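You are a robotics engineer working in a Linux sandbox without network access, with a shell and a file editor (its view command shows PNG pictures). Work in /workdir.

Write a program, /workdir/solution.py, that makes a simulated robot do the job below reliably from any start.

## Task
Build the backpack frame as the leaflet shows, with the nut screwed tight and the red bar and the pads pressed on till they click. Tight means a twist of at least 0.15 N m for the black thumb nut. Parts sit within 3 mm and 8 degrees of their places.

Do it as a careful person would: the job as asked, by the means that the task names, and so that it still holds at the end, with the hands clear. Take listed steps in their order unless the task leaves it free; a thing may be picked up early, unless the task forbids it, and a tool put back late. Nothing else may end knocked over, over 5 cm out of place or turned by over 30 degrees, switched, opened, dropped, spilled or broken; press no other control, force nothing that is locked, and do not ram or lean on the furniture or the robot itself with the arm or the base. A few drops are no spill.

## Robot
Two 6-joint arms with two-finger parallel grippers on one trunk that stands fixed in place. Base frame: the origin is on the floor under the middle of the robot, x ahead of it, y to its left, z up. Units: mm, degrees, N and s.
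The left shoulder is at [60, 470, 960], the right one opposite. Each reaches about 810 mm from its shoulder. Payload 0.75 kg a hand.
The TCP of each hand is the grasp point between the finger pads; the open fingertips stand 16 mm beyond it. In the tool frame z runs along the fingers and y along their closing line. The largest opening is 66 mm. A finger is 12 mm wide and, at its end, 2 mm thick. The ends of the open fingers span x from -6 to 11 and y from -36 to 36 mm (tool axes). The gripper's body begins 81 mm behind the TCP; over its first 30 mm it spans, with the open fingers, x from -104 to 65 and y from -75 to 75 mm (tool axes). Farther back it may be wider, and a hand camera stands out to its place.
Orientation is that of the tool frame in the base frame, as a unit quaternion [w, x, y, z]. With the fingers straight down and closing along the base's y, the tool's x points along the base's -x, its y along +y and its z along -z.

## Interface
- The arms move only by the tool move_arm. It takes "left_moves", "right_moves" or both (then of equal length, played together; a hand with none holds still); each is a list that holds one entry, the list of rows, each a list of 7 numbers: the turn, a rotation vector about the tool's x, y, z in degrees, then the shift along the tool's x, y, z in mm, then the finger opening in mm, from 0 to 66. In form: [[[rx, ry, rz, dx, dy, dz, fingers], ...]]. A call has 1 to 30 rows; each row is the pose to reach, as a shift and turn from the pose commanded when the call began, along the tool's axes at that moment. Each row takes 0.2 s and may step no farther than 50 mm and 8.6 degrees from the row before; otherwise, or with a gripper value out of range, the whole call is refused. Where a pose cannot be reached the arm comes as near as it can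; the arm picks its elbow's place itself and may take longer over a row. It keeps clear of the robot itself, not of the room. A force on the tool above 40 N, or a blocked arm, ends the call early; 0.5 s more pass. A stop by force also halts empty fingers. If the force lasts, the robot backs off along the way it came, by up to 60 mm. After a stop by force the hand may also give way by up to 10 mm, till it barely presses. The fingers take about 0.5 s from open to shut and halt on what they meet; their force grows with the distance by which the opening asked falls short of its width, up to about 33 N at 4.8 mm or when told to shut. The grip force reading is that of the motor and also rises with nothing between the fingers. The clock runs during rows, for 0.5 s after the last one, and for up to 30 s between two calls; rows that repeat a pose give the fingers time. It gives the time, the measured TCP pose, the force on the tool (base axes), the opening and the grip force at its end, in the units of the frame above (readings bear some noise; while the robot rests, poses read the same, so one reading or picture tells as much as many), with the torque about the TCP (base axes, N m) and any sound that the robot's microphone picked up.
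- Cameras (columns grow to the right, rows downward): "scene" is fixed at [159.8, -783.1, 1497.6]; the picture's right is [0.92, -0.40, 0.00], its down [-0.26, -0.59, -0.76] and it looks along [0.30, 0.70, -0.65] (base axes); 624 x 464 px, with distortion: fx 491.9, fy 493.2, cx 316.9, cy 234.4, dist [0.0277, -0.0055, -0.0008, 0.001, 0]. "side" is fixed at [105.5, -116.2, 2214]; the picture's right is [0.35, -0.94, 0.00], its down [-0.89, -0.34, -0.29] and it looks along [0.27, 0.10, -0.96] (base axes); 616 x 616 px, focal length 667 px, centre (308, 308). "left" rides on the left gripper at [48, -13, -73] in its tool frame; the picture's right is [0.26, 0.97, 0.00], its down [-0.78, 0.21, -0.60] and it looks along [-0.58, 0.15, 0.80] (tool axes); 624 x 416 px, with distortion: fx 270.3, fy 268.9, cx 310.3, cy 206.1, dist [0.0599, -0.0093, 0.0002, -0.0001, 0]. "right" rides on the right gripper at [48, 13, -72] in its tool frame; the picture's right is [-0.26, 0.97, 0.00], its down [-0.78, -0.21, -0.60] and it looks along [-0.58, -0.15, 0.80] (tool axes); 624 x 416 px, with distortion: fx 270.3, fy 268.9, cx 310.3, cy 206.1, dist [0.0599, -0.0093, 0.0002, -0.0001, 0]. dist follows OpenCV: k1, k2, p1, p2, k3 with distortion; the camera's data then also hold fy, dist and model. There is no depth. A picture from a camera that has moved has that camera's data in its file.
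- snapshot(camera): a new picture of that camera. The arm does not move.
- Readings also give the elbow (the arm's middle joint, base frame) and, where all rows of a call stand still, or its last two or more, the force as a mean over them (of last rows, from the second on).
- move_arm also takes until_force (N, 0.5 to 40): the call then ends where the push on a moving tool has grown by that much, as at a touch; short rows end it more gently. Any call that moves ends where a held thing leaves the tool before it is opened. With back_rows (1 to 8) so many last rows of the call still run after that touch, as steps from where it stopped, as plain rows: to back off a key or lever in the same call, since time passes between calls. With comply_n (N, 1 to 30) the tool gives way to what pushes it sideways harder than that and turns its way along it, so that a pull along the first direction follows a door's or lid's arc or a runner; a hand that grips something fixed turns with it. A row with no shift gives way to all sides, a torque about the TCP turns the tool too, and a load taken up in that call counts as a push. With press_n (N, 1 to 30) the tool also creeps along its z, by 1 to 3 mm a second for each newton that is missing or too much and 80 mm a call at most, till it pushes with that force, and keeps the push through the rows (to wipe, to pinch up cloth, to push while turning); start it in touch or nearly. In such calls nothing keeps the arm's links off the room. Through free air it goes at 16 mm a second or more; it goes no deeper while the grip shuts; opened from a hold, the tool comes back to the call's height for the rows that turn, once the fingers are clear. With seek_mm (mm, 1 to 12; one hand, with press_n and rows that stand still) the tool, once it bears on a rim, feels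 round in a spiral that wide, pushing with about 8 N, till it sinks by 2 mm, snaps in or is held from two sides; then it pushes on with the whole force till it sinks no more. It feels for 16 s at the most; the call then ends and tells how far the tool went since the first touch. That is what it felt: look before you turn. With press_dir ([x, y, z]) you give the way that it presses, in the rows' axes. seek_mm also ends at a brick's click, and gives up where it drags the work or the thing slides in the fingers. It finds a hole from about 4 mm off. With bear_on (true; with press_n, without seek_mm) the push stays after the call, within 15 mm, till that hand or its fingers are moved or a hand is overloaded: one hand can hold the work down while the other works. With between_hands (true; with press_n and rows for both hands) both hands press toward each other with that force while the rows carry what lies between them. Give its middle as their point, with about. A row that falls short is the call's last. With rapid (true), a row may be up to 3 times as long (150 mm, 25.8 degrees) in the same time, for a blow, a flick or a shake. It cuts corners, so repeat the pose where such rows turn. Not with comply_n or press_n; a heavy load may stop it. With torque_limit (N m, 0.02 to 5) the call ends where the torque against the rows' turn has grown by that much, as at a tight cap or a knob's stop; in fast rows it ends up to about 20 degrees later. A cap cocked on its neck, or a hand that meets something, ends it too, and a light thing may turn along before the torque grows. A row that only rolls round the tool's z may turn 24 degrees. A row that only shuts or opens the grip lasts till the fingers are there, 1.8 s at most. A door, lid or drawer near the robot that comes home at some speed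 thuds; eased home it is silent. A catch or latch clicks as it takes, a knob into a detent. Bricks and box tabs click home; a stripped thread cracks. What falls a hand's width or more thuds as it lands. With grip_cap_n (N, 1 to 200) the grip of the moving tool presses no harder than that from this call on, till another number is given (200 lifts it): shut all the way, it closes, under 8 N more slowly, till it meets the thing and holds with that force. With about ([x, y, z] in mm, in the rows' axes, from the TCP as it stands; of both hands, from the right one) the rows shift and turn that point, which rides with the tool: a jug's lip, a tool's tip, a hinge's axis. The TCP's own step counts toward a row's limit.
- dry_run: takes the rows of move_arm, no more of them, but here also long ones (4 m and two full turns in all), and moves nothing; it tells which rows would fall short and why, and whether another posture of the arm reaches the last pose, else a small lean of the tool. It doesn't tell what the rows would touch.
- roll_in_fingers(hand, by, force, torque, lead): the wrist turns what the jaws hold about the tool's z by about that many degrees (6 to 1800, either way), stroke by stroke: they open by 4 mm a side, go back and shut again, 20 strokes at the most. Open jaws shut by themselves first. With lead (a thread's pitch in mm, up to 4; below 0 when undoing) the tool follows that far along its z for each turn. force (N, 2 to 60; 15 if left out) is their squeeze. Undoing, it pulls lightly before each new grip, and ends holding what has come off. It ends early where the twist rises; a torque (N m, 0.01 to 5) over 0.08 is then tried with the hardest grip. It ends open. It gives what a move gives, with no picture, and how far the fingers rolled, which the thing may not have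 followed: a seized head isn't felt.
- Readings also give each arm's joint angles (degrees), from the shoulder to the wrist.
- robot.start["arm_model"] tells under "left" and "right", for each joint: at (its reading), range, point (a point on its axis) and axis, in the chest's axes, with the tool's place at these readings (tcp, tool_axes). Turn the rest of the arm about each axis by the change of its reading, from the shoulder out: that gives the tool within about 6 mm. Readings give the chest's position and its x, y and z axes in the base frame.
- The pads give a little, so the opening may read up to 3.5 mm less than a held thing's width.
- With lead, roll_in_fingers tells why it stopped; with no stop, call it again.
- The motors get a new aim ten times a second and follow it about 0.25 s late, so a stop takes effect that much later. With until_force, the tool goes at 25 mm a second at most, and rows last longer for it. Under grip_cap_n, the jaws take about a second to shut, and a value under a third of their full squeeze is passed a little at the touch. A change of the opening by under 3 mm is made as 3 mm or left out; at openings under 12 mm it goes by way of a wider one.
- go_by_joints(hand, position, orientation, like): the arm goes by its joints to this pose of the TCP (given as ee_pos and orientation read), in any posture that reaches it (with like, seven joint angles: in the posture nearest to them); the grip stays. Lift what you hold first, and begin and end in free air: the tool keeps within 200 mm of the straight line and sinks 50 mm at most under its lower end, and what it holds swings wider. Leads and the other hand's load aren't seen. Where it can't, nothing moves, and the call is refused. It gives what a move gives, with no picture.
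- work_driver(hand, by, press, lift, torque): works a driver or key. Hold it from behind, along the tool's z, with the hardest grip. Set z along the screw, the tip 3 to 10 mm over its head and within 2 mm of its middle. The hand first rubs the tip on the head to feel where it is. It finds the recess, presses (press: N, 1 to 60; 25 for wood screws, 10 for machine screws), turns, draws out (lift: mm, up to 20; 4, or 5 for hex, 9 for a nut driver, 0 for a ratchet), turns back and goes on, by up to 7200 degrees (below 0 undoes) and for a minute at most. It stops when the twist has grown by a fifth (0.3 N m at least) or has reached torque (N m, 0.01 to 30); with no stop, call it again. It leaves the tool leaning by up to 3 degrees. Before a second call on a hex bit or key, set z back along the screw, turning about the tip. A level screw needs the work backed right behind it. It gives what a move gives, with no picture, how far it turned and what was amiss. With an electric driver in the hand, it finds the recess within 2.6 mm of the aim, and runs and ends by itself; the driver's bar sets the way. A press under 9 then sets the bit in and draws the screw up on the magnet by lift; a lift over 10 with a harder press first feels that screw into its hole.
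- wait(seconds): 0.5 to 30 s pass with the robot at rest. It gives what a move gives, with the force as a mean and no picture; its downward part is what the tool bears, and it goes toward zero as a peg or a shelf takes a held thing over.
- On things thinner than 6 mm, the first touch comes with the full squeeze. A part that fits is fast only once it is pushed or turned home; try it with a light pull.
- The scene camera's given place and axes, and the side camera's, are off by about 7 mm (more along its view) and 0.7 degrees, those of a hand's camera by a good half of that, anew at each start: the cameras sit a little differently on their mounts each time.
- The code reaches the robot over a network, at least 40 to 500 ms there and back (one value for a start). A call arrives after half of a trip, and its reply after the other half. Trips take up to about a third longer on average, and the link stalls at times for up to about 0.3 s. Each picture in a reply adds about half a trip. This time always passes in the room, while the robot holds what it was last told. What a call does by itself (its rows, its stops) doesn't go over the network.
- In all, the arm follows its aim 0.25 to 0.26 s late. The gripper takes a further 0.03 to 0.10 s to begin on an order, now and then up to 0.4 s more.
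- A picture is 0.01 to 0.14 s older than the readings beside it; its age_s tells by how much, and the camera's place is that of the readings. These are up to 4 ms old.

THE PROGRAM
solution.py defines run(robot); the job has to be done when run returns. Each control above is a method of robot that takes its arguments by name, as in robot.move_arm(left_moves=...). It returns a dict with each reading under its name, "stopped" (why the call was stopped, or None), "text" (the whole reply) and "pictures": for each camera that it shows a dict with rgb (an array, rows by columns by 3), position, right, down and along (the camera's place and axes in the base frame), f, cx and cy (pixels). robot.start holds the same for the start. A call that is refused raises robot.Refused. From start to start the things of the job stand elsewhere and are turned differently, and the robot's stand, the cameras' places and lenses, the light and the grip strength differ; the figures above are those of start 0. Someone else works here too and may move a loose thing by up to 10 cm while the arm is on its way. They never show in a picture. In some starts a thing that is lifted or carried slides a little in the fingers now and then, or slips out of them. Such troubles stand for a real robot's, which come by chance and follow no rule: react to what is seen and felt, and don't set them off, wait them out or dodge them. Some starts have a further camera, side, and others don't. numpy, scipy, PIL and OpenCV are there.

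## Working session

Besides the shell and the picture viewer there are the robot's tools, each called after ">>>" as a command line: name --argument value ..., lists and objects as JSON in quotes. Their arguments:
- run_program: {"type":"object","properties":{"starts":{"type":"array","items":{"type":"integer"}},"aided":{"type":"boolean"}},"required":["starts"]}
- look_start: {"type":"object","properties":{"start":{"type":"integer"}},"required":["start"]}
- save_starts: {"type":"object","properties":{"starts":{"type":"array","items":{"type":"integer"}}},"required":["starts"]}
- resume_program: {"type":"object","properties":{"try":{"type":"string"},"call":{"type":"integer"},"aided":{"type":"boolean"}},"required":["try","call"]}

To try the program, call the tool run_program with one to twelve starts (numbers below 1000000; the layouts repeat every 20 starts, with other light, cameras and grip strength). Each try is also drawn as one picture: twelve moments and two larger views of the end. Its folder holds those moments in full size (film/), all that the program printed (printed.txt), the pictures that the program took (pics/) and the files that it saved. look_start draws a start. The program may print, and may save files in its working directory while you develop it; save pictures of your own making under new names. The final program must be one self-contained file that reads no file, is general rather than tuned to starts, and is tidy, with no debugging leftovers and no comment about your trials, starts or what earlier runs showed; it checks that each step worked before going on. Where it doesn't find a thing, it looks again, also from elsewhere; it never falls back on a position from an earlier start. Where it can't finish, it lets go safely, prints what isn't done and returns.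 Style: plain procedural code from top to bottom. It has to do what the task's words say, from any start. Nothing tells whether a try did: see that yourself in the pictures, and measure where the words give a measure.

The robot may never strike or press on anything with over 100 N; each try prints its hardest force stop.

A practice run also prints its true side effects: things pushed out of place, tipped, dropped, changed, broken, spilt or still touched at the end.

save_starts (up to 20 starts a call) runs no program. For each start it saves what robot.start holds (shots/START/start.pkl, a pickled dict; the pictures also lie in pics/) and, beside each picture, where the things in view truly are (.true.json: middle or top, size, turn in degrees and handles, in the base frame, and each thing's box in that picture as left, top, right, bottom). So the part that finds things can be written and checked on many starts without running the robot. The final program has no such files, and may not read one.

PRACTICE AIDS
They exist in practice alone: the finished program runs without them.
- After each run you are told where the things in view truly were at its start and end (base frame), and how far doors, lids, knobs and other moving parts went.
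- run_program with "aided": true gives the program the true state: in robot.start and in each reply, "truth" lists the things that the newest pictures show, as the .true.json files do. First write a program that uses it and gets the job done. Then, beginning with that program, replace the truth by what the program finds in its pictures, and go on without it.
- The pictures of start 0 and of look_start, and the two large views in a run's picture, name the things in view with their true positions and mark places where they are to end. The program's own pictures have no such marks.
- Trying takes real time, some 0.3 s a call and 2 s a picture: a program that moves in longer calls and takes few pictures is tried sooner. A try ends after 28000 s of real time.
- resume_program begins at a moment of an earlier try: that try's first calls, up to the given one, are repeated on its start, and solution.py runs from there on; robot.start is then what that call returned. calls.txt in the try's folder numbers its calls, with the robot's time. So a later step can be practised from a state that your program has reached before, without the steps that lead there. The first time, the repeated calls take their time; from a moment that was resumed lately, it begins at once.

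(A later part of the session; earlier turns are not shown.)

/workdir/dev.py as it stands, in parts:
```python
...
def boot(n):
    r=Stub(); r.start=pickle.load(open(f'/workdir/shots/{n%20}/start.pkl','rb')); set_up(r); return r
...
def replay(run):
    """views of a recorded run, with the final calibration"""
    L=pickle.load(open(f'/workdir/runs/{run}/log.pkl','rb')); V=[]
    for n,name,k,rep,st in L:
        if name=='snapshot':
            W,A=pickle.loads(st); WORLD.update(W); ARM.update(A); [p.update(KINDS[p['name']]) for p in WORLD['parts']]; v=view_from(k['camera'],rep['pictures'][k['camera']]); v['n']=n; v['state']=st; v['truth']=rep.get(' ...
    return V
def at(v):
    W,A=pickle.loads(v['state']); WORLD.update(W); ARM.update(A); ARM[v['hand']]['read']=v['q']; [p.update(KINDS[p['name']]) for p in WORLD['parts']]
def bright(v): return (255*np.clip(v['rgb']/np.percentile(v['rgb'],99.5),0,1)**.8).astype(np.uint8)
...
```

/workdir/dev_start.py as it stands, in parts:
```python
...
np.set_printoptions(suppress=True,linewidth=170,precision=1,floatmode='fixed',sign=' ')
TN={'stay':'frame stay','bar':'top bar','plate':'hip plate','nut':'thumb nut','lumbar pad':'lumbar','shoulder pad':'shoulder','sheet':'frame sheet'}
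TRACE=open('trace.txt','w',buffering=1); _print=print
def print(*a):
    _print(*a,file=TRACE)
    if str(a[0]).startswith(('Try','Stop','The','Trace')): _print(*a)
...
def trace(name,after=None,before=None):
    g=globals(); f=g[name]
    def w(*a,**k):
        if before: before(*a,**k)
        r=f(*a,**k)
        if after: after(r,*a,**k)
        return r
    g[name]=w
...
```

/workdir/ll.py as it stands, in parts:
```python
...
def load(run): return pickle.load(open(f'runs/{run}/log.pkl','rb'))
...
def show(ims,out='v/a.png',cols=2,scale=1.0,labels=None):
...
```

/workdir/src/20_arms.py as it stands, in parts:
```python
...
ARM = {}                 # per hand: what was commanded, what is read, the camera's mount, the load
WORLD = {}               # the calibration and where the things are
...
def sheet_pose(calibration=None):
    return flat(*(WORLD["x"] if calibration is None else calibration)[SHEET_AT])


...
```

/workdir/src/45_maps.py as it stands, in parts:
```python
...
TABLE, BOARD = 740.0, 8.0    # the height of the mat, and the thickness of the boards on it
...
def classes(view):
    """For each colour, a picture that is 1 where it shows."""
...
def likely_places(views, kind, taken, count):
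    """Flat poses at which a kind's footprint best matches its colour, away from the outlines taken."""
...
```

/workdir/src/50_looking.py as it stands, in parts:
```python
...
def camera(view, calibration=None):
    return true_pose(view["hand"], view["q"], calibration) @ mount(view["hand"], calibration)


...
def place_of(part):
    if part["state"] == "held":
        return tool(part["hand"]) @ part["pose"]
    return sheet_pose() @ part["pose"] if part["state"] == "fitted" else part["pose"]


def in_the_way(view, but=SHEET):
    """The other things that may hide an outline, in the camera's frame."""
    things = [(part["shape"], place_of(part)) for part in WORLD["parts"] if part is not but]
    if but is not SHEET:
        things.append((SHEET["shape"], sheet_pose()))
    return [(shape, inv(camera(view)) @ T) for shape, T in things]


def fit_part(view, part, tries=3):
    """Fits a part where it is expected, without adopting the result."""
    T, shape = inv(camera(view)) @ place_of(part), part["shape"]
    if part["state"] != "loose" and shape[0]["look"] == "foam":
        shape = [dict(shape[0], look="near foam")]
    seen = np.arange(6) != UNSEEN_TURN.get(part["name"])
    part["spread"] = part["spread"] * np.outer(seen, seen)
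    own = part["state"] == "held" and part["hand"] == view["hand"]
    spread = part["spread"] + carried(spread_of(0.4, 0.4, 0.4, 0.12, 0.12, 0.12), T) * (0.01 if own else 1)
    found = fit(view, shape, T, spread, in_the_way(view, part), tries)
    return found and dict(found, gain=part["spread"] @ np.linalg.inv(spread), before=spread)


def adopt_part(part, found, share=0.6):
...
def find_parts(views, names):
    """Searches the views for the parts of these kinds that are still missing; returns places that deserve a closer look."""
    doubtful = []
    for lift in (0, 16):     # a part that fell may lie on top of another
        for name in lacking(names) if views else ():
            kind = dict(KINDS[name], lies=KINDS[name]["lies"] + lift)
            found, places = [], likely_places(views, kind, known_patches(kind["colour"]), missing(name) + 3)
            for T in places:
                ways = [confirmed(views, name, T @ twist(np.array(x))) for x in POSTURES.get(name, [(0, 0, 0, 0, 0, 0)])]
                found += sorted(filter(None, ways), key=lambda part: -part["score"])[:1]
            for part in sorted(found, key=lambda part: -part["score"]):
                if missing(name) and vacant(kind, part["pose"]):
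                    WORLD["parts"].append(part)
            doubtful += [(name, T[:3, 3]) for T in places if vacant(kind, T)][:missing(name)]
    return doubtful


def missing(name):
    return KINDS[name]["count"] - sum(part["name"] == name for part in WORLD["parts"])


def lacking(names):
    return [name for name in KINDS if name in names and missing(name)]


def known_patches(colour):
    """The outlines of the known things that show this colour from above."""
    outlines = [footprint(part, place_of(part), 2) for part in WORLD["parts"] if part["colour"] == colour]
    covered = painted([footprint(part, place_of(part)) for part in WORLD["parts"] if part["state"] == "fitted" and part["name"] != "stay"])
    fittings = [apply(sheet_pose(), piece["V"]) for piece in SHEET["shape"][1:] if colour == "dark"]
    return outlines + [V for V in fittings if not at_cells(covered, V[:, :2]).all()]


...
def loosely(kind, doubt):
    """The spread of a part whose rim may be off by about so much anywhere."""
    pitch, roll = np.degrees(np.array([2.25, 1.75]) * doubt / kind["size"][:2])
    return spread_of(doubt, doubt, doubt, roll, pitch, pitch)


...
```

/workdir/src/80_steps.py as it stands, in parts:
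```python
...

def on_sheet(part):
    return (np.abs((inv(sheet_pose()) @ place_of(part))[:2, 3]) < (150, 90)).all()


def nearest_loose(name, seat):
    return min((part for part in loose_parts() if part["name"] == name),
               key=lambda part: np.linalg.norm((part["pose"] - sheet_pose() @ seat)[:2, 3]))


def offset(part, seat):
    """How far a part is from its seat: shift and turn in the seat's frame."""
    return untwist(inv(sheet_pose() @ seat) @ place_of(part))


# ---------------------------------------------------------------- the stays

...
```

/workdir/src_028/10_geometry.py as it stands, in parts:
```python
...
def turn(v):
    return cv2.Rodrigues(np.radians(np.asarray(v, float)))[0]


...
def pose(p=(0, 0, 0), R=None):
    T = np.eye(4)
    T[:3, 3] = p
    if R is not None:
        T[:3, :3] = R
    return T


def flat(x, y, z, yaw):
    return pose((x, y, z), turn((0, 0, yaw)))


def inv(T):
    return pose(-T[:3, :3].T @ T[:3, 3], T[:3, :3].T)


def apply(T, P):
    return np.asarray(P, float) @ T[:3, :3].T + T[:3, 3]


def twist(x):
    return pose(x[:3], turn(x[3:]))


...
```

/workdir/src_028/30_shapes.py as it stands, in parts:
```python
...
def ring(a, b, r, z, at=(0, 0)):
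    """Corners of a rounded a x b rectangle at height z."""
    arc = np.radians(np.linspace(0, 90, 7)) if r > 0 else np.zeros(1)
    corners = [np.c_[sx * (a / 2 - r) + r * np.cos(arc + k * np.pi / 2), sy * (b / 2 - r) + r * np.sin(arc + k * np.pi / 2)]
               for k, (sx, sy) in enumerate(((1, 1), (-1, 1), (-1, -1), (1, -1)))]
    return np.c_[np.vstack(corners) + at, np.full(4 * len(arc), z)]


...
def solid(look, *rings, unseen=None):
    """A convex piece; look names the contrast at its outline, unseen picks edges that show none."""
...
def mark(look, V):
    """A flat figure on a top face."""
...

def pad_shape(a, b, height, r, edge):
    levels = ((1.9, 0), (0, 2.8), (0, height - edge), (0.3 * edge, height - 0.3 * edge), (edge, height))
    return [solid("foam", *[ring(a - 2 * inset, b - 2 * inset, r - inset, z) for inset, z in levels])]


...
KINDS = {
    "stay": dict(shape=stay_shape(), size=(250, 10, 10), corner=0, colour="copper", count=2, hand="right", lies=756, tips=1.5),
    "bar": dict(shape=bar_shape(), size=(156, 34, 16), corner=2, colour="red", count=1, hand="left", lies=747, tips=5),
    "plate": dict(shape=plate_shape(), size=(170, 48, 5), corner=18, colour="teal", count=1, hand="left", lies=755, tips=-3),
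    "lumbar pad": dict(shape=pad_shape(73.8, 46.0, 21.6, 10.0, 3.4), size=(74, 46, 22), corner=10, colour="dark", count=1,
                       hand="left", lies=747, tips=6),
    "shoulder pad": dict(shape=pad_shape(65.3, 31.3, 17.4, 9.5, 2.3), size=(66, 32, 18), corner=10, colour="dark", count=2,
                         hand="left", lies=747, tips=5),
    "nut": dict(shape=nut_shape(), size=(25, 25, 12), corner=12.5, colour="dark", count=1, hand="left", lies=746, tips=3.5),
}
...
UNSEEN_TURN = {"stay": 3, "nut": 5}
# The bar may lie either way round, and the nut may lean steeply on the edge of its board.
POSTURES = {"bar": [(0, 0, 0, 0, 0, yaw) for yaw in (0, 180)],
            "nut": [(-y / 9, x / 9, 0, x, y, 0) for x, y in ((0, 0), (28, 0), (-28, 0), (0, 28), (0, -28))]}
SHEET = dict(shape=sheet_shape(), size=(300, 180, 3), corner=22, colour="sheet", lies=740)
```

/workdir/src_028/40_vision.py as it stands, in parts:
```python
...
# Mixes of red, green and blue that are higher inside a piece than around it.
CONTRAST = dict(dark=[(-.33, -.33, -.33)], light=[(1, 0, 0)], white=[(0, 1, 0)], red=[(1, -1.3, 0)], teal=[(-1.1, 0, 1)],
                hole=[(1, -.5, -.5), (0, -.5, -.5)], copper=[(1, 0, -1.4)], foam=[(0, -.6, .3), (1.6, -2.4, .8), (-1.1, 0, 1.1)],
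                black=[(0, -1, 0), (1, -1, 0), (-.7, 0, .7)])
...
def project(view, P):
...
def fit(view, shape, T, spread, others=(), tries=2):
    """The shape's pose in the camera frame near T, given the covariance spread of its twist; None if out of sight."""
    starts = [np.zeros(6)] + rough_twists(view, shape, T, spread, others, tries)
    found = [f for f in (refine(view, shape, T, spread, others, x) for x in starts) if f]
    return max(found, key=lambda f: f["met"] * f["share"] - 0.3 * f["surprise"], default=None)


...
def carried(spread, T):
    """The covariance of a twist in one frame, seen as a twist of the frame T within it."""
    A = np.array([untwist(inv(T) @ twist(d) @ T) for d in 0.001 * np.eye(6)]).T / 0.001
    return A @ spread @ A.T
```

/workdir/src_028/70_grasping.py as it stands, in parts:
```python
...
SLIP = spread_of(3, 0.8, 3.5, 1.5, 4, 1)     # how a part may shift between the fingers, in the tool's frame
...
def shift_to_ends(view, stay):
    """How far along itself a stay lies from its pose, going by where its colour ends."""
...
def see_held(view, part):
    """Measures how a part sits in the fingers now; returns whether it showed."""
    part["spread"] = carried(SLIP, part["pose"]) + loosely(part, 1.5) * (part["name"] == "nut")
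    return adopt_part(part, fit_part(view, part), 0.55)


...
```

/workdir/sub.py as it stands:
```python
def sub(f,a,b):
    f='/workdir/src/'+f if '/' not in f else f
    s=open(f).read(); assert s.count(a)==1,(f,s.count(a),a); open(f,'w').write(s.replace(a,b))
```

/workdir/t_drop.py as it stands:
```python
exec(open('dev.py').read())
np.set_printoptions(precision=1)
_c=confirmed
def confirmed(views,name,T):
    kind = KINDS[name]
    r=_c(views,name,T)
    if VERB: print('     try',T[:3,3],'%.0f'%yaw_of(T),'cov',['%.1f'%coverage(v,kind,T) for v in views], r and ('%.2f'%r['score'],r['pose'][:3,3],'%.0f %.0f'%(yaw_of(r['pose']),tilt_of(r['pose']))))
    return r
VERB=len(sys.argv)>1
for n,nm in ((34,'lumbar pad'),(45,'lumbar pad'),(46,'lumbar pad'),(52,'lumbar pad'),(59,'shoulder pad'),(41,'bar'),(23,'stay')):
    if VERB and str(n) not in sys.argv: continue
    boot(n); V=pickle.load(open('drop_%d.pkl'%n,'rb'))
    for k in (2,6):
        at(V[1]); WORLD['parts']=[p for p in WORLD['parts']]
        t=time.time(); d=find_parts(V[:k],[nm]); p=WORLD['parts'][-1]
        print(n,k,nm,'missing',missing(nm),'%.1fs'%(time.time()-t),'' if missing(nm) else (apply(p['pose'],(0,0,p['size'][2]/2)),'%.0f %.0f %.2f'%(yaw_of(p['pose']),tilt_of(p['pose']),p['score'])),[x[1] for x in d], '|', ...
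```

View /workdir/v/a.png

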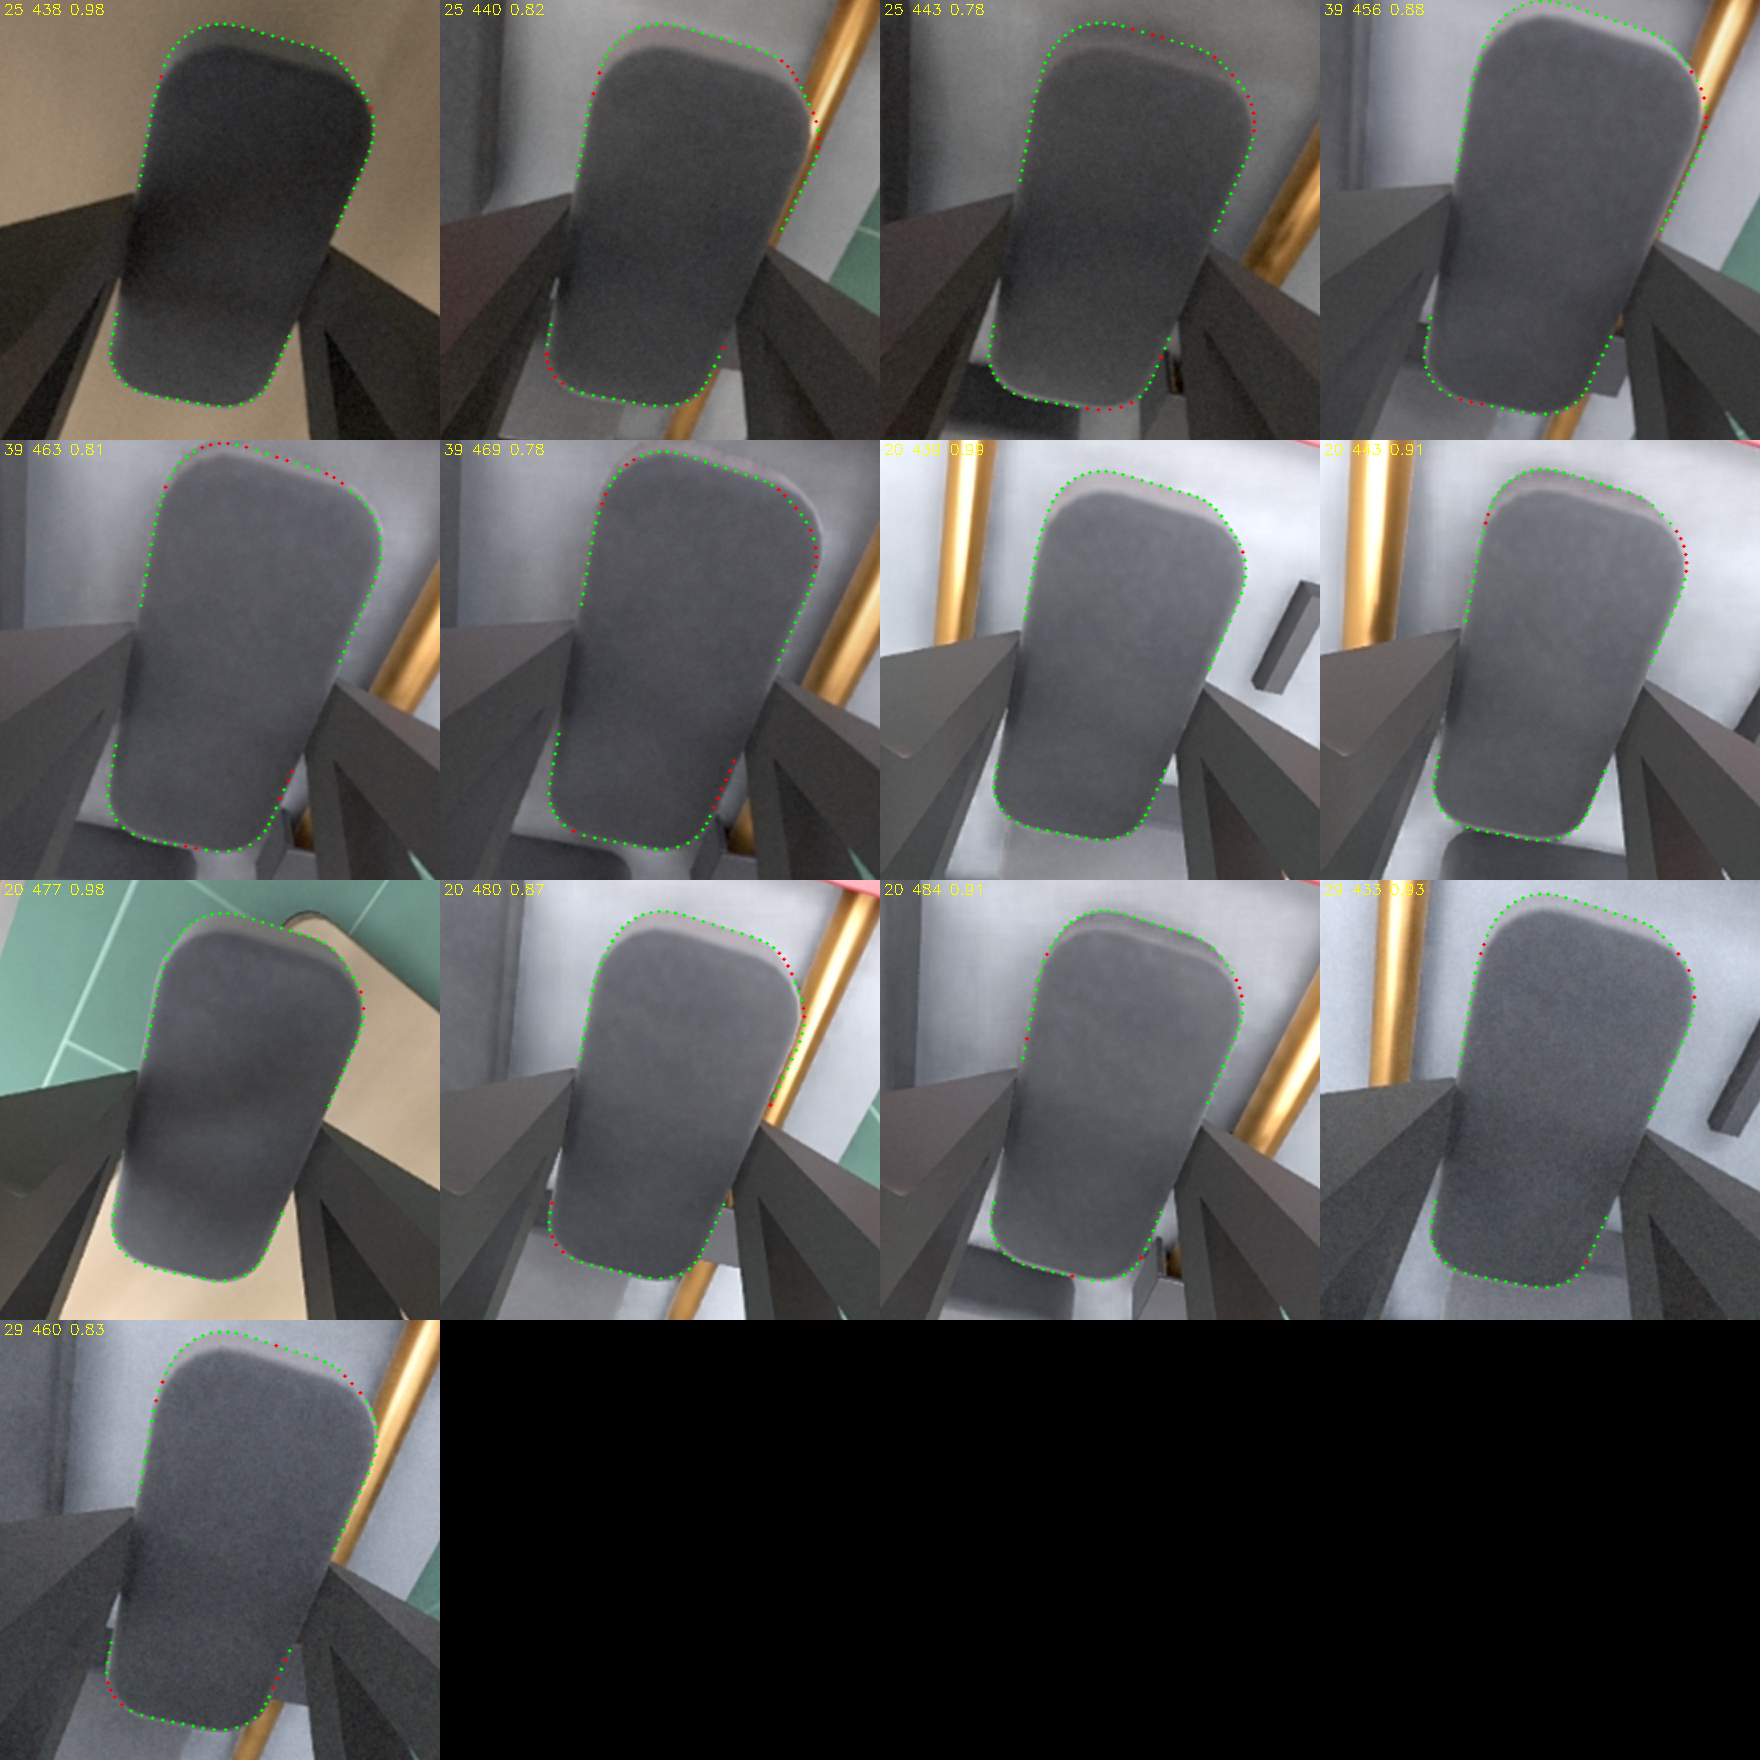

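```bash
cd /workdir && cat > t_collect.py <<'P'
exec(open('dev.py').read())
D=[]
for run in ['025_start25','025_start28','025_start35','025_start39']+['028_start%d'%n for n in (20,22,29,30,32,36)]+['034_start59']:
    boot(int(run[-2:])); V=replay(run); ref=None; last=None
    for v in V:
        at(v); p=[p for p in WORLD['parts'] if p['state']=='held' and 'pad' in p['name']]
        if not p: ref=None; continue
        p=p[0]
        if ref is None:
            ref=dict(p); see_held(v,p); ref=p['pose'].copy(); continue
        if on_sheet(p): D.append((run,p['name'],ref,{k:v[k] for k in v if k not in('classes','rgb')}))
pickle.dump(D,open('heldpads.pkl','wb')); print(len(D))
P
python t_collect.py; cat > t1.py <<'P'
exec(open('dev.py').read())
boot(0); D=pickle.load(open('heldpads.pkl','rb'))
CONTRAST['dd']=[(-.6,-.6,-.6)]
PAR={'lumbar pad':(73.8, 46.0, 21.6, 10.0, 3.4),'shoulder pad':(65.3, 31.3, 17.4, 9.5, 2.3)}
for name in PAR:
  a,b,h,r,e=PAR[name]
  for lab in ('old',(0.3,0.3),(0.15,0.5),(0.15,0.3),(0.3,0.5),(0.45,0.2)):
    X=[];S=[]
    for run,nm,ref,v in D:
        if nm!=name: continue
        at(v); p=[p for p in WORLD['parts'] if p['state']=='held'][0]; p['pose']=ref.copy(); p['spread']=carried(SLIP,ref)
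        if lab!='old': p['shape']=[mark('dd',ring(a-2*lab[0]*e,b-2*lab[0]*e,r-lab[0]*e,h-lab[1]*e))]
        f=fit_part(v,p); X.append(f['x']); S.append(f['share'])
    X=np.array(X); m=np.median(X,0)
    print(name,lab,len(X),'share %.2f min %.2f'%(np.mean(S),np.min(S)),'med',m,'p80',np.percentile(np.abs(X-m),80,axis=0),'max',np.abs(X-m).max(0))
P
python t1.py
```

```text
71
lumbar pad old 22 share 0.90 min 0.74 med [ 0.07 -0.02  0.24 -0.16 -0.36  0.13] p80 [ 0.13  0.19  0.21  0.43  0.83  0.31] max [ 0.72  0.44  0.58  1.28  1.60  0.56]
lumbar pad (0.3, 0.3) 22 share 0.85 min 0.73 med [ 0.69  0.37  0.62 -0.52  0.05  0.40] p80 [ 0.26  0.37  0.26  0.75  0.36  0.44] max [ 1.35  1.37  0.49  1.43  0.66  0.62]
lumbar pad (0.15, 0.5) 22 share 0.86 min 0.74 med [-0.11  0.16 -0.08 -0.32  0.38  0.27] p80 [ 0.23  0.24  0.27  0.79  0.48  0.24] max [ 0.38  0.74  0.49  1.46  0.81  0.60]
lumbar pad (0.15, 0.3) 22 share 0.86 min 0.74 med [-0.11  0.16 -0.76 -0.33  0.37  0.27] p80 [ 0.22  0.24  0.27  0.78  0.47  0.27] max [ 0.37  0.76  0.48  1.49  0.79  0.60]
lumbar pad (0.3, 0.5) 22 share 0.85 min 0.73 med [ 0.69  0.38  1.30 -0.52  0.05  0.40] p80 [ 0.25  0.36  0.27  0.74  0.36  0.44] max [ 1.35  1.37  0.49  1.44  0.66  0.63]
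lumbar pad (0.45, 0.2) 22 share 0.82 min 0.71 med [ 1.53  0.58  1.65 -0.64 -0.41  0.44] p80 [ 0.26  0.45  0.37  0.88  0.46  0.44] max [ 2.95  1.86  0.52  1.86  1.13  0.67]
shoulder pad old 49 share 0.89 min 0.77 med [-0.13  0.05  0.08 -0.27 -0.01 -0.18] p80 [ 0.40  0.18  1.05  0.85  2.30  0.35] max [ 1.79  0.49  5.09  1.46  8.36  0.66]
shoulder pad (0.3, 0.3) 49 share 0.87 min 0.68 med [ 0.79  0.37  0.96 -0.31 -0.76  0.15] p80 [ 1.29  0.20  1.61  0.53  1.59  0.41] max [ 2.91  0.97  5.13  1.13  7.55  0.83]
shoulder pad (0.15, 0.5) 49 share 0.89 min 0.67 med [ 0.05  0.14  0.01 -0.29 -0.13 -0.02] p80 [ 0.43  0.15  1.54  0.50  1.25  0.35] max [ 1.60  0.56  5.23  0.95  8.07  0.83]
shoulder pad (0.15, 0.3) 49 share 0.90 min 0.71 med [ 0.05  0.14 -0.45 -0.29 -0.14 -0.02] p80 [ 0.44  0.15  1.54  0.52  1.23  0.35] max [ 1.65  0.56  5.22  0.96  8.08  0.81]
shoulder pad (0.3, 0.5) 49 share 0.87 min 0.67 med [ 0.78  0.37  1.41 -0.31 -0.76  0.15] p80 [ 1.25  0.21  1.61  0.52  1.59  0.41] max [ 2.87  0.98  5.13  1.11  7.56  0.84]
shoulder pad (0.45, 0.2) 49 share 0.83 min 0.71 med [ 1.69  0.59  2.16 -0.28 -1.42  0.22] p80 [ 1.64  0.27  1.69  0.53  2.36  0.47] max [ 4.58  1.46  5.10  1.12  7.05  0.76]
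```

```bash
cd /workdir && cat > t1.py <<'P'
exec(open('dev.py').read())
boot(0); D=pickle.load(open('heldpads.pkl','rb'))
CONTRAST['dd']=[(-.6,-.6,-.6)]; CONTRAST['nf']=CONTRAST['near foam']
PAR={'lumbar pad':(73.8, 46.0, 21.6, 10.0, 3.4),'shoulder pad':(65.3, 31.3, 17.4, 9.5, 2.3)}
for name in ['shoulder pad']:
  a,b,h,r,e=PAR[name]; S0=KINDS[name]['shape'][0]; top=mark('dd',ring(a-.3*e,b-.3*e,r-.15*e,h-.5*e))
  R={}
  for lab,shape in (('old',[dict(S0,look='nf')]),('top',[top]),('both',[dict(S0,look='nf'),top])):
    X=[];S=[]
    for run,nm,ref,v in D:
        if nm!=name: continue
        at(v); p=[p for p in WORLD['parts'] if p['state']=='held'][0]; p['pose']=ref.copy(); p['spread']=carried(SLIP,ref); p['shape']=shape
        f=fit_part(v,p); X.append(f['x']); S.append(f['share'])
    X=np.array(X); m=np.median(X,0); R[lab]=X
    print(name,lab,len(X),'share %.2f min %.2f'%(np.mean(S),np.min(S)),'med',m,'p80',np.percentile(np.abs(X-m),80,axis=0),'max',np.abs(X-m).max(0))
  np.set_printoptions(precision=1)
  for k,(run,nm,ref,v) in enumerate([d for d in D if d[1]==name]):
      if max(np.abs(R[l][k][[2,4]]).max() for l in R)>1.5: print(run,v['n'],*[R[l][k][[0,2,4]] for l in R])
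P
python t1.py
```

```text
shoulder pad old 49 share 0.89 min 0.77 med [-0.13  0.05  0.08 -0.27 -0.01 -0.18] p80 [ 0.40  0.18  1.05  0.85  2.30  0.35] max [ 1.79  0.49  5.09  1.46  8.36  0.66]
shoulder pad top 49 share 0.89 min 0.67 med [ 0.05  0.14  0.01 -0.29 -0.13 -0.02] p80 [ 0.43  0.15  1.54  0.50  1.25  0.35] max [ 1.60  0.56  5.23  0.95  8.07  0.83]
shoulder pad both 49 share 0.86 min 0.75 med [-0.07 -0.00 -0.07 -0.61  0.17 -0.05] p80 [ 0.24  0.15  0.64  0.92  0.82  0.30] max [ 1.71  0.39  4.99  2.08  7.98  0.66]
025_start25 420 [-0.2  0.3  1.8] [ 0.0  0.0 -0.2] [ 0.0 -0.0 -0.2]
025_start25 440 [ 1.1  2.3 -4.6] [-0.1 -0.2  0.0] [ 0.0 -0.1 -0.2]
025_start25 443 [-0.1  0.3  2.0] [ 0.0 -0.1 -0.4] [ 0.0 -0.1 -0.4]
025_start28 500 [-0.2  0.2  2.1] [-0.1 -0.1  0.5] [-0.1  0.1  0.6]
025_start39 406 [-1.2 -0.6 -3.0] [ 0.3  0.5 -0.9] [ 0.1  0.1 -0.3]
025_start39 427 [-1.6  1.8  7.2] [-1.2  2.2  6.9] [-1.5  1.9  7.0]
025_start39 429 [-1.6  1.6  6.8] [-1.2  2.1  6.6] [-1.4  1.8  6.5]
025_start39 431 [-1.9  1.5  8.4] [-1.5  1.9  7.9] [-1.8  1.7  8.1]
025_start39 456 [-0.4  2.0  3.3] [-1.3  2.6  3.3] [-0.1  0.7  0.5]
028_start20 443 [-0.3 -0.1  2.1] [-0.1 -0.4  0.2] [-0.1 -0.1  0.3]
028_start20 456 [-0.3  0.1  1.2] [ 0.1  0.6  0.9] [-0.3  0.0  1.6]
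028_start20 458 [-0.3  0.1  1.3] [ 0.1  0.6  0.9] [-0.3  0.1  1.7]
028_start20 461 [-0.5 -0.0  3.2] [-0.3 -0.2  1.5] [-0.4  0.2  1.9]
028_start20 480 [ 0.7  1.6 -3.8] [ 1.7  2.5 -3.5] [-0.1 -0.4 -0.2]
028_start20 484 [-0.2 -0.2  1.6] [ 0.0 -0.2 -0.8] [-0.2  0.0  0.1]
028_start22 379 [ 0.4  0.8 -2.2] [ 1.3  1.6 -1.7] [-0.2 -0.6  0.8]
028_start29 433 [-0.3 -5.0  0.5] [-0.1 -4.7  0.7] [-0.3 -5.1  1.1]
028_start29 438 [-0.5 -5.0  2.7] [-0.4 -5.2  1.2] [-0.4 -5.0  1.4]
028_start29 460 [ 0.1 -2.1 -0.2] [ 0.2 -2.0 -0.4] [ 0.2 -2.1 -0.3]
028_start29 464 [-0.2 -2.6  2.0] [-0.1 -2.8  0.2] [-0.0 -2.9  0.1]
028_start30 393 [-0.2  0.0  1.7] [-0.1 -0.0  0.1] [-0.2  0.1  0.5]
028_start30 420 [ 0.0  0.5 -0.0] [-0.8 -1.5  1.8] [-0.5 -1.2  1.3]
028_start32 422 [-0.0  0.4 -1.6] [ 0.5  0.9 -1.1] [ 0.2  0.4 -0.6]
028_start32 428 [-0.3  0.7  2.2] [ 0.1  0.2 -0.6] [ 0.0  0.1 -0.6]
028_start32 453 [ 0.3  0.0 -2.5] [ 0.1 -0.4  0.5] [ 0.0 -0.4  0.6]
028_start36 494 [-0.2  0.1  1.9] [-0.0 -0.1 -0.1] [ 0.0 -0.2 -0.1]
028_start36 531 [-0.3 -0.1  1.6] [ 0.1 -0.1 -0.9] [-0.2 -0.1  0.1]
```

```bash
cd /workdir && python - <<'P'
from sub import sub
sub('30_shapes.py','''def pad_shape(a, b, height, r, edge):
    levels = ((1.9, 0), (0, 2.8), (0, height - edge), (0.3 * edge, height - 0.3 * edge), (edge, height))
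    return [solid("foam", *[ring(a - 2 * inset, b - 2 * inset, r - inset, z) for inset, z in levels])]
''','''def pad(a, b, height, r, edge):
    """What all pads share, with the shape and the top face for these measures."""
    levels = ((1.9, 0), (0, 2.8), (0, height - edge), (0.3 * edge, height - 0.3 * edge), (edge, height))
    return dict(shape=[solid("foam", *[ring(a - 2 * inset, b - 2 * inset, r - inset, z) for inset, z in levels])],
                top=mark("darker", ring(a - 0.3 * edge, b - 0.3 * edge, r - 0.15 * edge, height - edge / 2)),
                corner=10, colour="dark", hand="left", lies=747)
''')
sub('30_shapes.py','''    "lumbar pad": dict(shape=pad_shape(73.8, 46.0, 21.6, 10.0, 3.4), size=(74, 46, 22), corner=10, colour="dark", count=1,
                       hand="left", lies=747, tips=6),
    "shoulder pad": dict(shape=pad_shape(65.3, 31.3, 17.4, 9.5, 2.3), size=(66, 32, 18), corner=10, colour="dark", count=2,
                         hand="left", lies=747, tips=5),
''','''    "lumbar pad": dict(pad(73.8, 46.0, 21.6, 10.0, 3.4), size=(74, 46, 22), count=1, tips=6),
    "shoulder pad": dict(pad(65.3, 31.3, 17.4, 9.5, 2.3), size=(66, 32, 18), count=2, tips=5),
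''')
sub('30_shapes.py','''# The bar may lie either way round, and the nut may lean steeply on the edge of its board.
POSTURES = {"bar": [(0, 0, 0, 0, 0, yaw) for yaw in (0, 180)],
            "nut": [(-y / 9, x / 9, 0, x, y, 0) for x, y in ((0, 0), (28, 0), (-28, 0), (0, 28), (0, -28))]}
''','')
sub('40_vision.py','''CONTRAST = dict(dark=[(-.33, -.33, -.33)], light=''','''CONTRAST = dict(dark=[(-.33, -.33, -.33)], darker=[(-.6, -.6, -.6)], light=''')
sub('50_looking.py','''def fit_part(view, part, tries=3):
    """Fits a part where it is expected, without adopting the result."""
    T, shape = inv(camera(view)) @ place_of(part), part["shape"]
    if part["state"] != "loose" and shape[0]["look"] == "foam":
        shape = [dict(shape[0], look="near foam")]
''','''def on_sheet(part):
    return (np.abs((inv(sheet_pose()) @ place_of(part))[:2, 3]) < (150, 90)).all()


def guise(part):
    """The outlines by which a part shows best: over the light sheet a pad's sides fade and its top stands out."""
    if "top" in part and part["state"] != "loose":
        return [dict(part["shape"][0], look="near foam"), part["top"]]
    return [part["top"]] if "top" in part and on_sheet(part) else part["shape"]


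def fit_part(view, part, tries=3):
    """Fits a part where it is expected, without adopting the result."""
    T = inv(camera(view)) @ place_of(part)
''')
sub('50_looking.py','found = fit(view, shape, T, spread, in_the_way(view, part), tries)','found = fit(view, guise(part), T, spread, in_the_way(view, part), tries)')
sub('80_steps.py','''def on_sheet(part):
    return (np.abs((inv(sheet_pose()) @ place_of(part))[:2, 3]) < (150, 90)).all()


''','')
sub('50_looking.py','''    for lift in (0, 16):     # a part that fell may lie on top of another
        for name in lacking(names) if views else ():
            kind = dict(KINDS[name], lies=KINDS[name]["lies"] + lift)
            found, places = [], likely_places(views, kind, known_patches(kind["colour"]), missing(name) + 3)
            for T in places:
                ways = [confirmed(views, name, T @ twist(np.array(x))) for x in POSTURES.get(name, [(0, 0, 0, 0, 0, 0)])]
                found +=''','''    for fallen in (False, True):
        for name in lacking(names) if views else ():
            kind = KINDS[name]
            if fallen:     # down from its stand, or on top of another part
                kind = dict(kind, lies=TABLE + (1 if kind["lies"] > 750 else 23))
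            found, places = [], likely_places(views, kind, known_patches(kind["colour"]), missing(name) + 3)
            for T in places:
                ways = [confirmed(views, name, T @ posture) for posture in postures(name)]
                found +=''')
sub('50_looking.py','''def missing(name):''','''def postures(name):
    """A part may lean steeply on an edge, the nut to any side; the bar may lie either way round."""
    centre = pose((0, 0, KINDS[name]["size"][2] / 2))
    tilts = [(0, 0)] + [(28, 0), (-28, 0)] * (name not in ("stay", "plate")) + [(0, 28), (0, -28)] * (name == "nut")
    return [flat(0, 0, 0, yaw) @ centre @ pose(R=turn((*tilt, 0))) @ inv(centre)
            for tilt in tilts for yaw in ((0, 180) if name == "bar" else (0,))]


def missing(name):''')
P
python t_drop.py; ./pr.sh runs/034_start59 190 | sed -n '1,/==== bar/p' | grep -v " sheet True" | head -50
```

```text
34 2 lumbar pad missing 0 2.6s (array([ 424.0,  143.3,  778.6]), '174 40 0.64') [array([ 420.0,  146.0,  747.0])] | [([429.0, 151.0, 767.0], 97.0, 90)]
34 6 lumbar pad missing 1 3.7s  [array([ 420.0,  148.0,  747.0]), array([ 420.0,  148.0,  763.0])] | [([429.0, 151.0, 767.0], 97.0, 90)]
45 2 lumbar pad missing 0 1.2s (array([ 450.0,  157.6,  755.1]), '83 45 0.64') [] | [([450.0, 156.0, 767.0], 173.0, 90)]
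45 6 lumbar pad missing 0 3.9s (array([ 446.3,  157.8,  769.5]), '83 47 0.66') [array([ 452.0,  158.0,  747.0])] | [([450.0, 156.0, 767.0], 173.0, 90)]
46 2 lumbar pad missing 0 1.5s (array([ 469.2,  131.3,  761.7]), '117 4 0.91') [] | [([466.0, 133.0, 763.0], -152.0, 4)]
46 6 lumbar pad missing 0 1.9s (array([ 469.0,  131.6,  761.9]), '118 4 0.91') [] | [([466.0, 133.0, 763.0], -152.0, 4)]
52 2 lumbar pad missing 0 1.3s (array([ 429.5,   60.7,  755.9]), '121 0 0.93') [] | [([430.0, 63.0, 756.0], 32.0, 0)]
52 6 lumbar pad missing 0 1.5s (array([ 428.8,   62.3,  756.4]), '121 7 0.80') [] | [([430.0, 63.0, 756.0], 32.0, 0)]
59 2 shoulder pad missing 0 1.2s (array([ 423.3,   37.4,  754.6]), '36 3 0.91') [] | [([424.0, 42.0, 754.0], 36.0, 0), ([394.0, 484.0, 749.0], 12.0, 0)]
59 6 shoulder pad missing 0 1.5s (array([ 424.4,   37.6,  753.4]), '35 1 0.95') [] | [([424.0, 42.0, 754.0], 36.0, 0), ([394.0, 484.0, 749.0], 12.0, 0)]
41 2 bar missing 0 2.8s (array([355.8, -17.7, 757.7]), '-57 16 0.69') [] | [([353.0, -23.0, 759.0], -148.0, 35), ([364.0, 218.0, 758.0], 67.0, 15)]
41 6 bar missing 0 8.0s (array([356.5, -18.6, 760.8]), '-57 33 0.73') [array([356.0, -18.0, 747.0])] | [([353.0, -23.0, 759.0], -148.0, 35), ([364.0, 218.0, 758.0], 67.0, 15)]
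23 2 stay missing 0 4.7s (array([ 479.8, -312.1,  742.3]), '34 0 0.97') [] | [([480.0, -307.0, 745.0], 124.0, 90), ([601.0, -413.0, 761.0], 97.0, 90)]
23 6 stay missing 0 4.9s (array([ 481.0, -312.0,  742.5]), '34 0 0.98') [] | [([480.0, -307.0, 745.0], 124.0, 90), ([601.0, -413.0, 761.0], 97.0, 90)]
  survey left 4 
     bar [ 585.1  310.8  747.0]/-0.1/1.7 0.87 
     plate [ 582.3  395.7  754.7]/-0.3/0.4 0.98 
     lumbar pad [ 401.9  304.3  747.1]/89.6/0.6 0.90 
     shoulder pad [ 449.8  399.3  747.3]/89.6/1.5 0.95 
     shoulder pad [ 396.0  477.8  744.0]/12.3/2.4 0.91 
     nut [ 469.8  289.3  747.6]/0.0/0.9 0.89
  survey right 4 
     stay [ 543.2 -310.2  754.5]/19.9/0.7 0.98 
     stay [ 563.5 -366.2  754.2]/19.8/0.6 0.98
==== stay
checkpoint job0 43 t 95.2
Trying again: the stay lies farther along than it seemed
Trying again: the stay lies farther along than it seemed
   55 again stay 109 0.92 [ 4.6 -0.1 -1.7  0.0  1.5 -0.2] 5.0 [ 542.2 -310.7  751.0]/19.6/3.3 | [546, -305, 761]/110/90 [567, -361, 761]/110/90
   57 again stay 92 1.00 [ 0.2  1.0  0.2  0.0 -0.6  0.7] 1.0 [ 542.1 -309.7  751.1]/20.2/2.7 | [546, -305, 761]/110/90 [567, -361, 761]/110/90
   62 grip miss [ 1.9  0.5  0.2] open 30 lean 25 w 8.3 q5 57
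   66 held True 41 1.00 [-0.4 -0.8  3.3  0.0 -2.1 -0.6] X [-85.9  -0.8  52.1] [-20.0  -0.2] w 8.3 | 
   73 stay 38 0.95 [-0.6 -1.0  0.1 -0.0 -0.2  0.1] [ 46.5 -60.2   8.6] [296.5 -60.3  10.1] F [-5.7 -2.6  3.1]
   77 stay 44 0.92 [ 0.2  0.6 -0.8  0.0 -0.2  0.1] [ 23.7 -60.5   5.1] [273.0 -42.6   6.2] F [-7.1 -5.1  3.0]
Trying again: the stay missed its loop
   84 held True 43 1.00 [ 0.6  0.1  2.0  0.0 -0.5 -0.4] X [-86.5  -1.0  50.8] [-19.1  -0.2] w 8.6 | 
   87 stay 37 0.95 [-1.2 -0.1  1.3  0.0 -0.5  0.5] [ 45.1 -63.1  12.3] [295.1 -59.6  12.4] F [-4.5 -2.3  2.0]
   90 stay 36 0.87 [-0.2  0.7 -0.7  0.0 -0.2 -0.1] [ -3.1 -61.1   3.6] [246.9 -61.2   5.4] F [-6.8 -5.7  2.5]
   92 stay 47 0.88 [ 0.1  0.4 -1.0  0.0 -0.1  0.1] [-52.5 -62.1   3.9] [197.5 -62.5   4.8] F [-7.5 -7.2  2.3]
   94 stay 64 0.88 [ 0.8 -0.1 -1.1 -0.0  0.1  0.1] [-98.4 -61.5   3.1] [151.5 -62.5   6.1] F [ -8.6 -10.1   1.5]
   96 stay 60 0.87 [-0.3 -0.3 -0.5 -0.0  0.2  0.1] [-135.1  -62.0    3.2] [114.9 -60.5   5.7] F [ -9.6 -10.1   2.2]
   96 release [-10.0 -61.2  -0.6]/-179.7/0.6
   100 again stay 74 1.00 [ 1.9 -0.5 -1.9  0.0  0.4 -0.3] 2.7 [ 462.1  119.4  740.4]/85.2/0.9 | [461, 123, 749]/176/90 [567, -361, 761]/110/90
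==== stay
checkpoint job1 100 t 195.8
  slide [521.7 102.2 -94.9] [ 491.7   52.2 -109.9] 6
   109 grip miss [ 1.4  0.1  0.2] open 32 lean 0 w 19.5 q5 63
Trying again: the stay lies farther along than it seemed
   121 again stay 96 0.77 [-0.4 -0.2 -2.3  0.0  1.4 -0.2] 2.4 [ 551.6 -370.9  752.4]/19.8/1.9 | [439, 87, 749]/162/90 [567, -361, 761]/110/90
Trying again: the stay lies farther along than it seemed
   127 again stay 112 0.90 [ 0.1 -0.3  0.0  0.0 -1.1 -0.0] 0.3 [ 563.2 -366.3  754.3]/20.0/0.6 | [439, 87, 749]/162/90 [567, -361, 761]/110/90
   129 again stay 92 1.00 [ 0.1  0.1  0.9  0.0  0.3  0.0] 0.9 [ 563.3 -366.2  755.1]/20.0/0.9 | [439, 87, 749]/162/90 [567, -361, 761]/110/90
   138 grip miss [ 0.7 -0.7  0.1] open 30 lean 21 w 8.3 q5 -43
   142 held True 46 1.00 [-0.9 -0.1 -0.0  0.0 -0.2 -0.3] X [-83.6  -0.1  53.1] [-20.1   0.0] w 8.3 | 
   147 stay 38 0.95 [ 0.2 -0.9 -0.9 -0.0  0.2  0.1] [ 44.5  62.6   7.0] [ 294.5   61.7    9.5] F [-5.9 -3.5  2.4]
   152 stay 40 0.92 [-0.1  0.2 -0.5  0.0  0.3 -0.0] [-6.7 63.3  5.3] [ 243.3   62.6    7.3] F [-7.4 -3.5  2.5]
   154 stay 51 0.94 [-0.3  0.2 -0.8  0.0 -0.0  0.1] [-51.6  61.7   5.4] [ 198.4   61.8    6.4] F [-9.2 -6.0  2.2]
   156 stay 68 0.97 [ 0.4 -0.7 -0.9 -0.0  0.0 -0.1] [-97.4  62.1   3.0] [ 152.6   61.6    4.8] F [-9.1 -7.0  2.1]
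   158 stay 61 0.93 [-0.2 -0.3 -0.2 -0.0 -0.0 -0.2] [-135.5   64.5    1.6] [ 114.5   61.8    4.6] F [-10.6 -10.2   3.2]
   158 release [-10.4  63.2  -1.9]/179.4/0.7
   162 again stay 75 1.00 [ 1.1  0.4 -0.8  0.0  0.8  0.0] 1.4 [ 558.9   45.8  740.2]/70.8/1.5 | [440, 89, 749]/162/90 [558, 51, 749]/162/90
==== bar
```

```bash
cd /workdir && cat > t_collect.py <<'P'
exec(open('dev.py').read())
D=[]
for run in sorted(r[5:] for r in glob.glob('runs/028_*')+glob.glob('runs/034_*')):
    if run=='028_start34': continue
    boot(int(run[-2:])); V=replay(run); tr=open(f'runs/{run}/trace.txt').read()
    import re
    for v in V:
        if v['hand']!='right' or v['n']<40: continue
        at(v)
        if ARM['right']['holds']: continue
        C=camera(v)
        if C[2,3]>925: continue
        for p in WORLD['parts']:
            if p['name']=='stay' and p['state']=='loose':
                r=[np.linalg.norm((apply(p['pose'],(s,0,5))-C[:3,3])) for s in (-105,105)]
                if min(r)<175 and min(r)<=min(min(np.linalg.norm((apply(o['pose'],(s,0,5))-C[:3,3])) for s in (-105,105)) for o in WORLD['parts'] if o['name']=='stay' and o['state']=='loose'):
                    t=min((t for t in v['truth'] if 'frame stay' in t['name']),key=lambda t:np.linalg.norm(t['centre']-p['pose'][:3,3]))
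                    sh=[t for t in v['truth'] if 'sheet' in t['name']]
                    f=fit_part(v,dict(p)); 
                    D.append((run,{k:v[k] for k in v if k not in('classes',)},WORLD['parts'].index(p) if False else [o is p for o in WORLD['parts']].index(True),t))
pickle.dump(D,open('stayviews.pkl','wb')); print(len(D))
P
python t_collect.py; cat > t1.py <<'P'
exec(open('dev.py').read())
boot(0); D=pickle.load(open('stayviews.pkl','rb')); ims=[];lab=[]
for run,v,k,t in D:
    at(v); p=WORLD['parts'][k]; p['spread']=p['spread']+loosely(p,2); f=fit_part(v,p); ok=adopt_part(p,f)
    s=shift_to_ends(v,p); e=apply(inv(p['pose']),t['centre'])[0]
    if abs(s)>3 or abs(e)>9:
        print(run,v['n'],ok,'shift',s,'true %.0f'%e)
        im=bright(v).copy(); c=classes(v); im2=im.copy(); im2[c['copper']>0]=(255,0,255); im2[(c['ground']|c['sheet'])]//=2
        for x in (-125,125):
            uv=project(v,apply(inv(camera(v))@p['pose'],(x,0,5))); 
            for i in (im,im2): cv2.circle(i,tuple(np.clip(uv,-999,999).astype(int).tolist()),3,(255,255,0),-1)
        if len(ims)<16: ims+=[im,im2]; lab+=['%s %d s%d t%.0f'%(run,v['n'],s,e),'']
ll.show(ims,cols=4,scale=0.75,labels=lab)
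P
python t1.py
```

```text
112
028_start20 47 True shift 5 true 13
028_start20 49 True shift 18 true 18
028_start32 53 True shift -7 true -20
028_start32 98 True shift 13 true 24
028_start32 102 True shift 8 true 11
034_start34 154 True shift -12 true -14
034_start41 49 True shift 0 true -10
034_start41 94 True shift 0 true -10
034_start41 96 True shift 0 true -10
034_start52 53 True shift 0 true -25
034_start52 78 False shift 0 true -25
034_start52 123 True shift 13 true 25
034_start52 126 True shift 5 true 12
034_start52 128 True shift 9 true 12
034_start59 47 True shift -13 true 5
034_start59 51 True shift 8 true 18
034_start59 118 True shift -12 true 5
034_start59 121 True shift 3 true 18
034_start59 123 True shift 18 true 23
```

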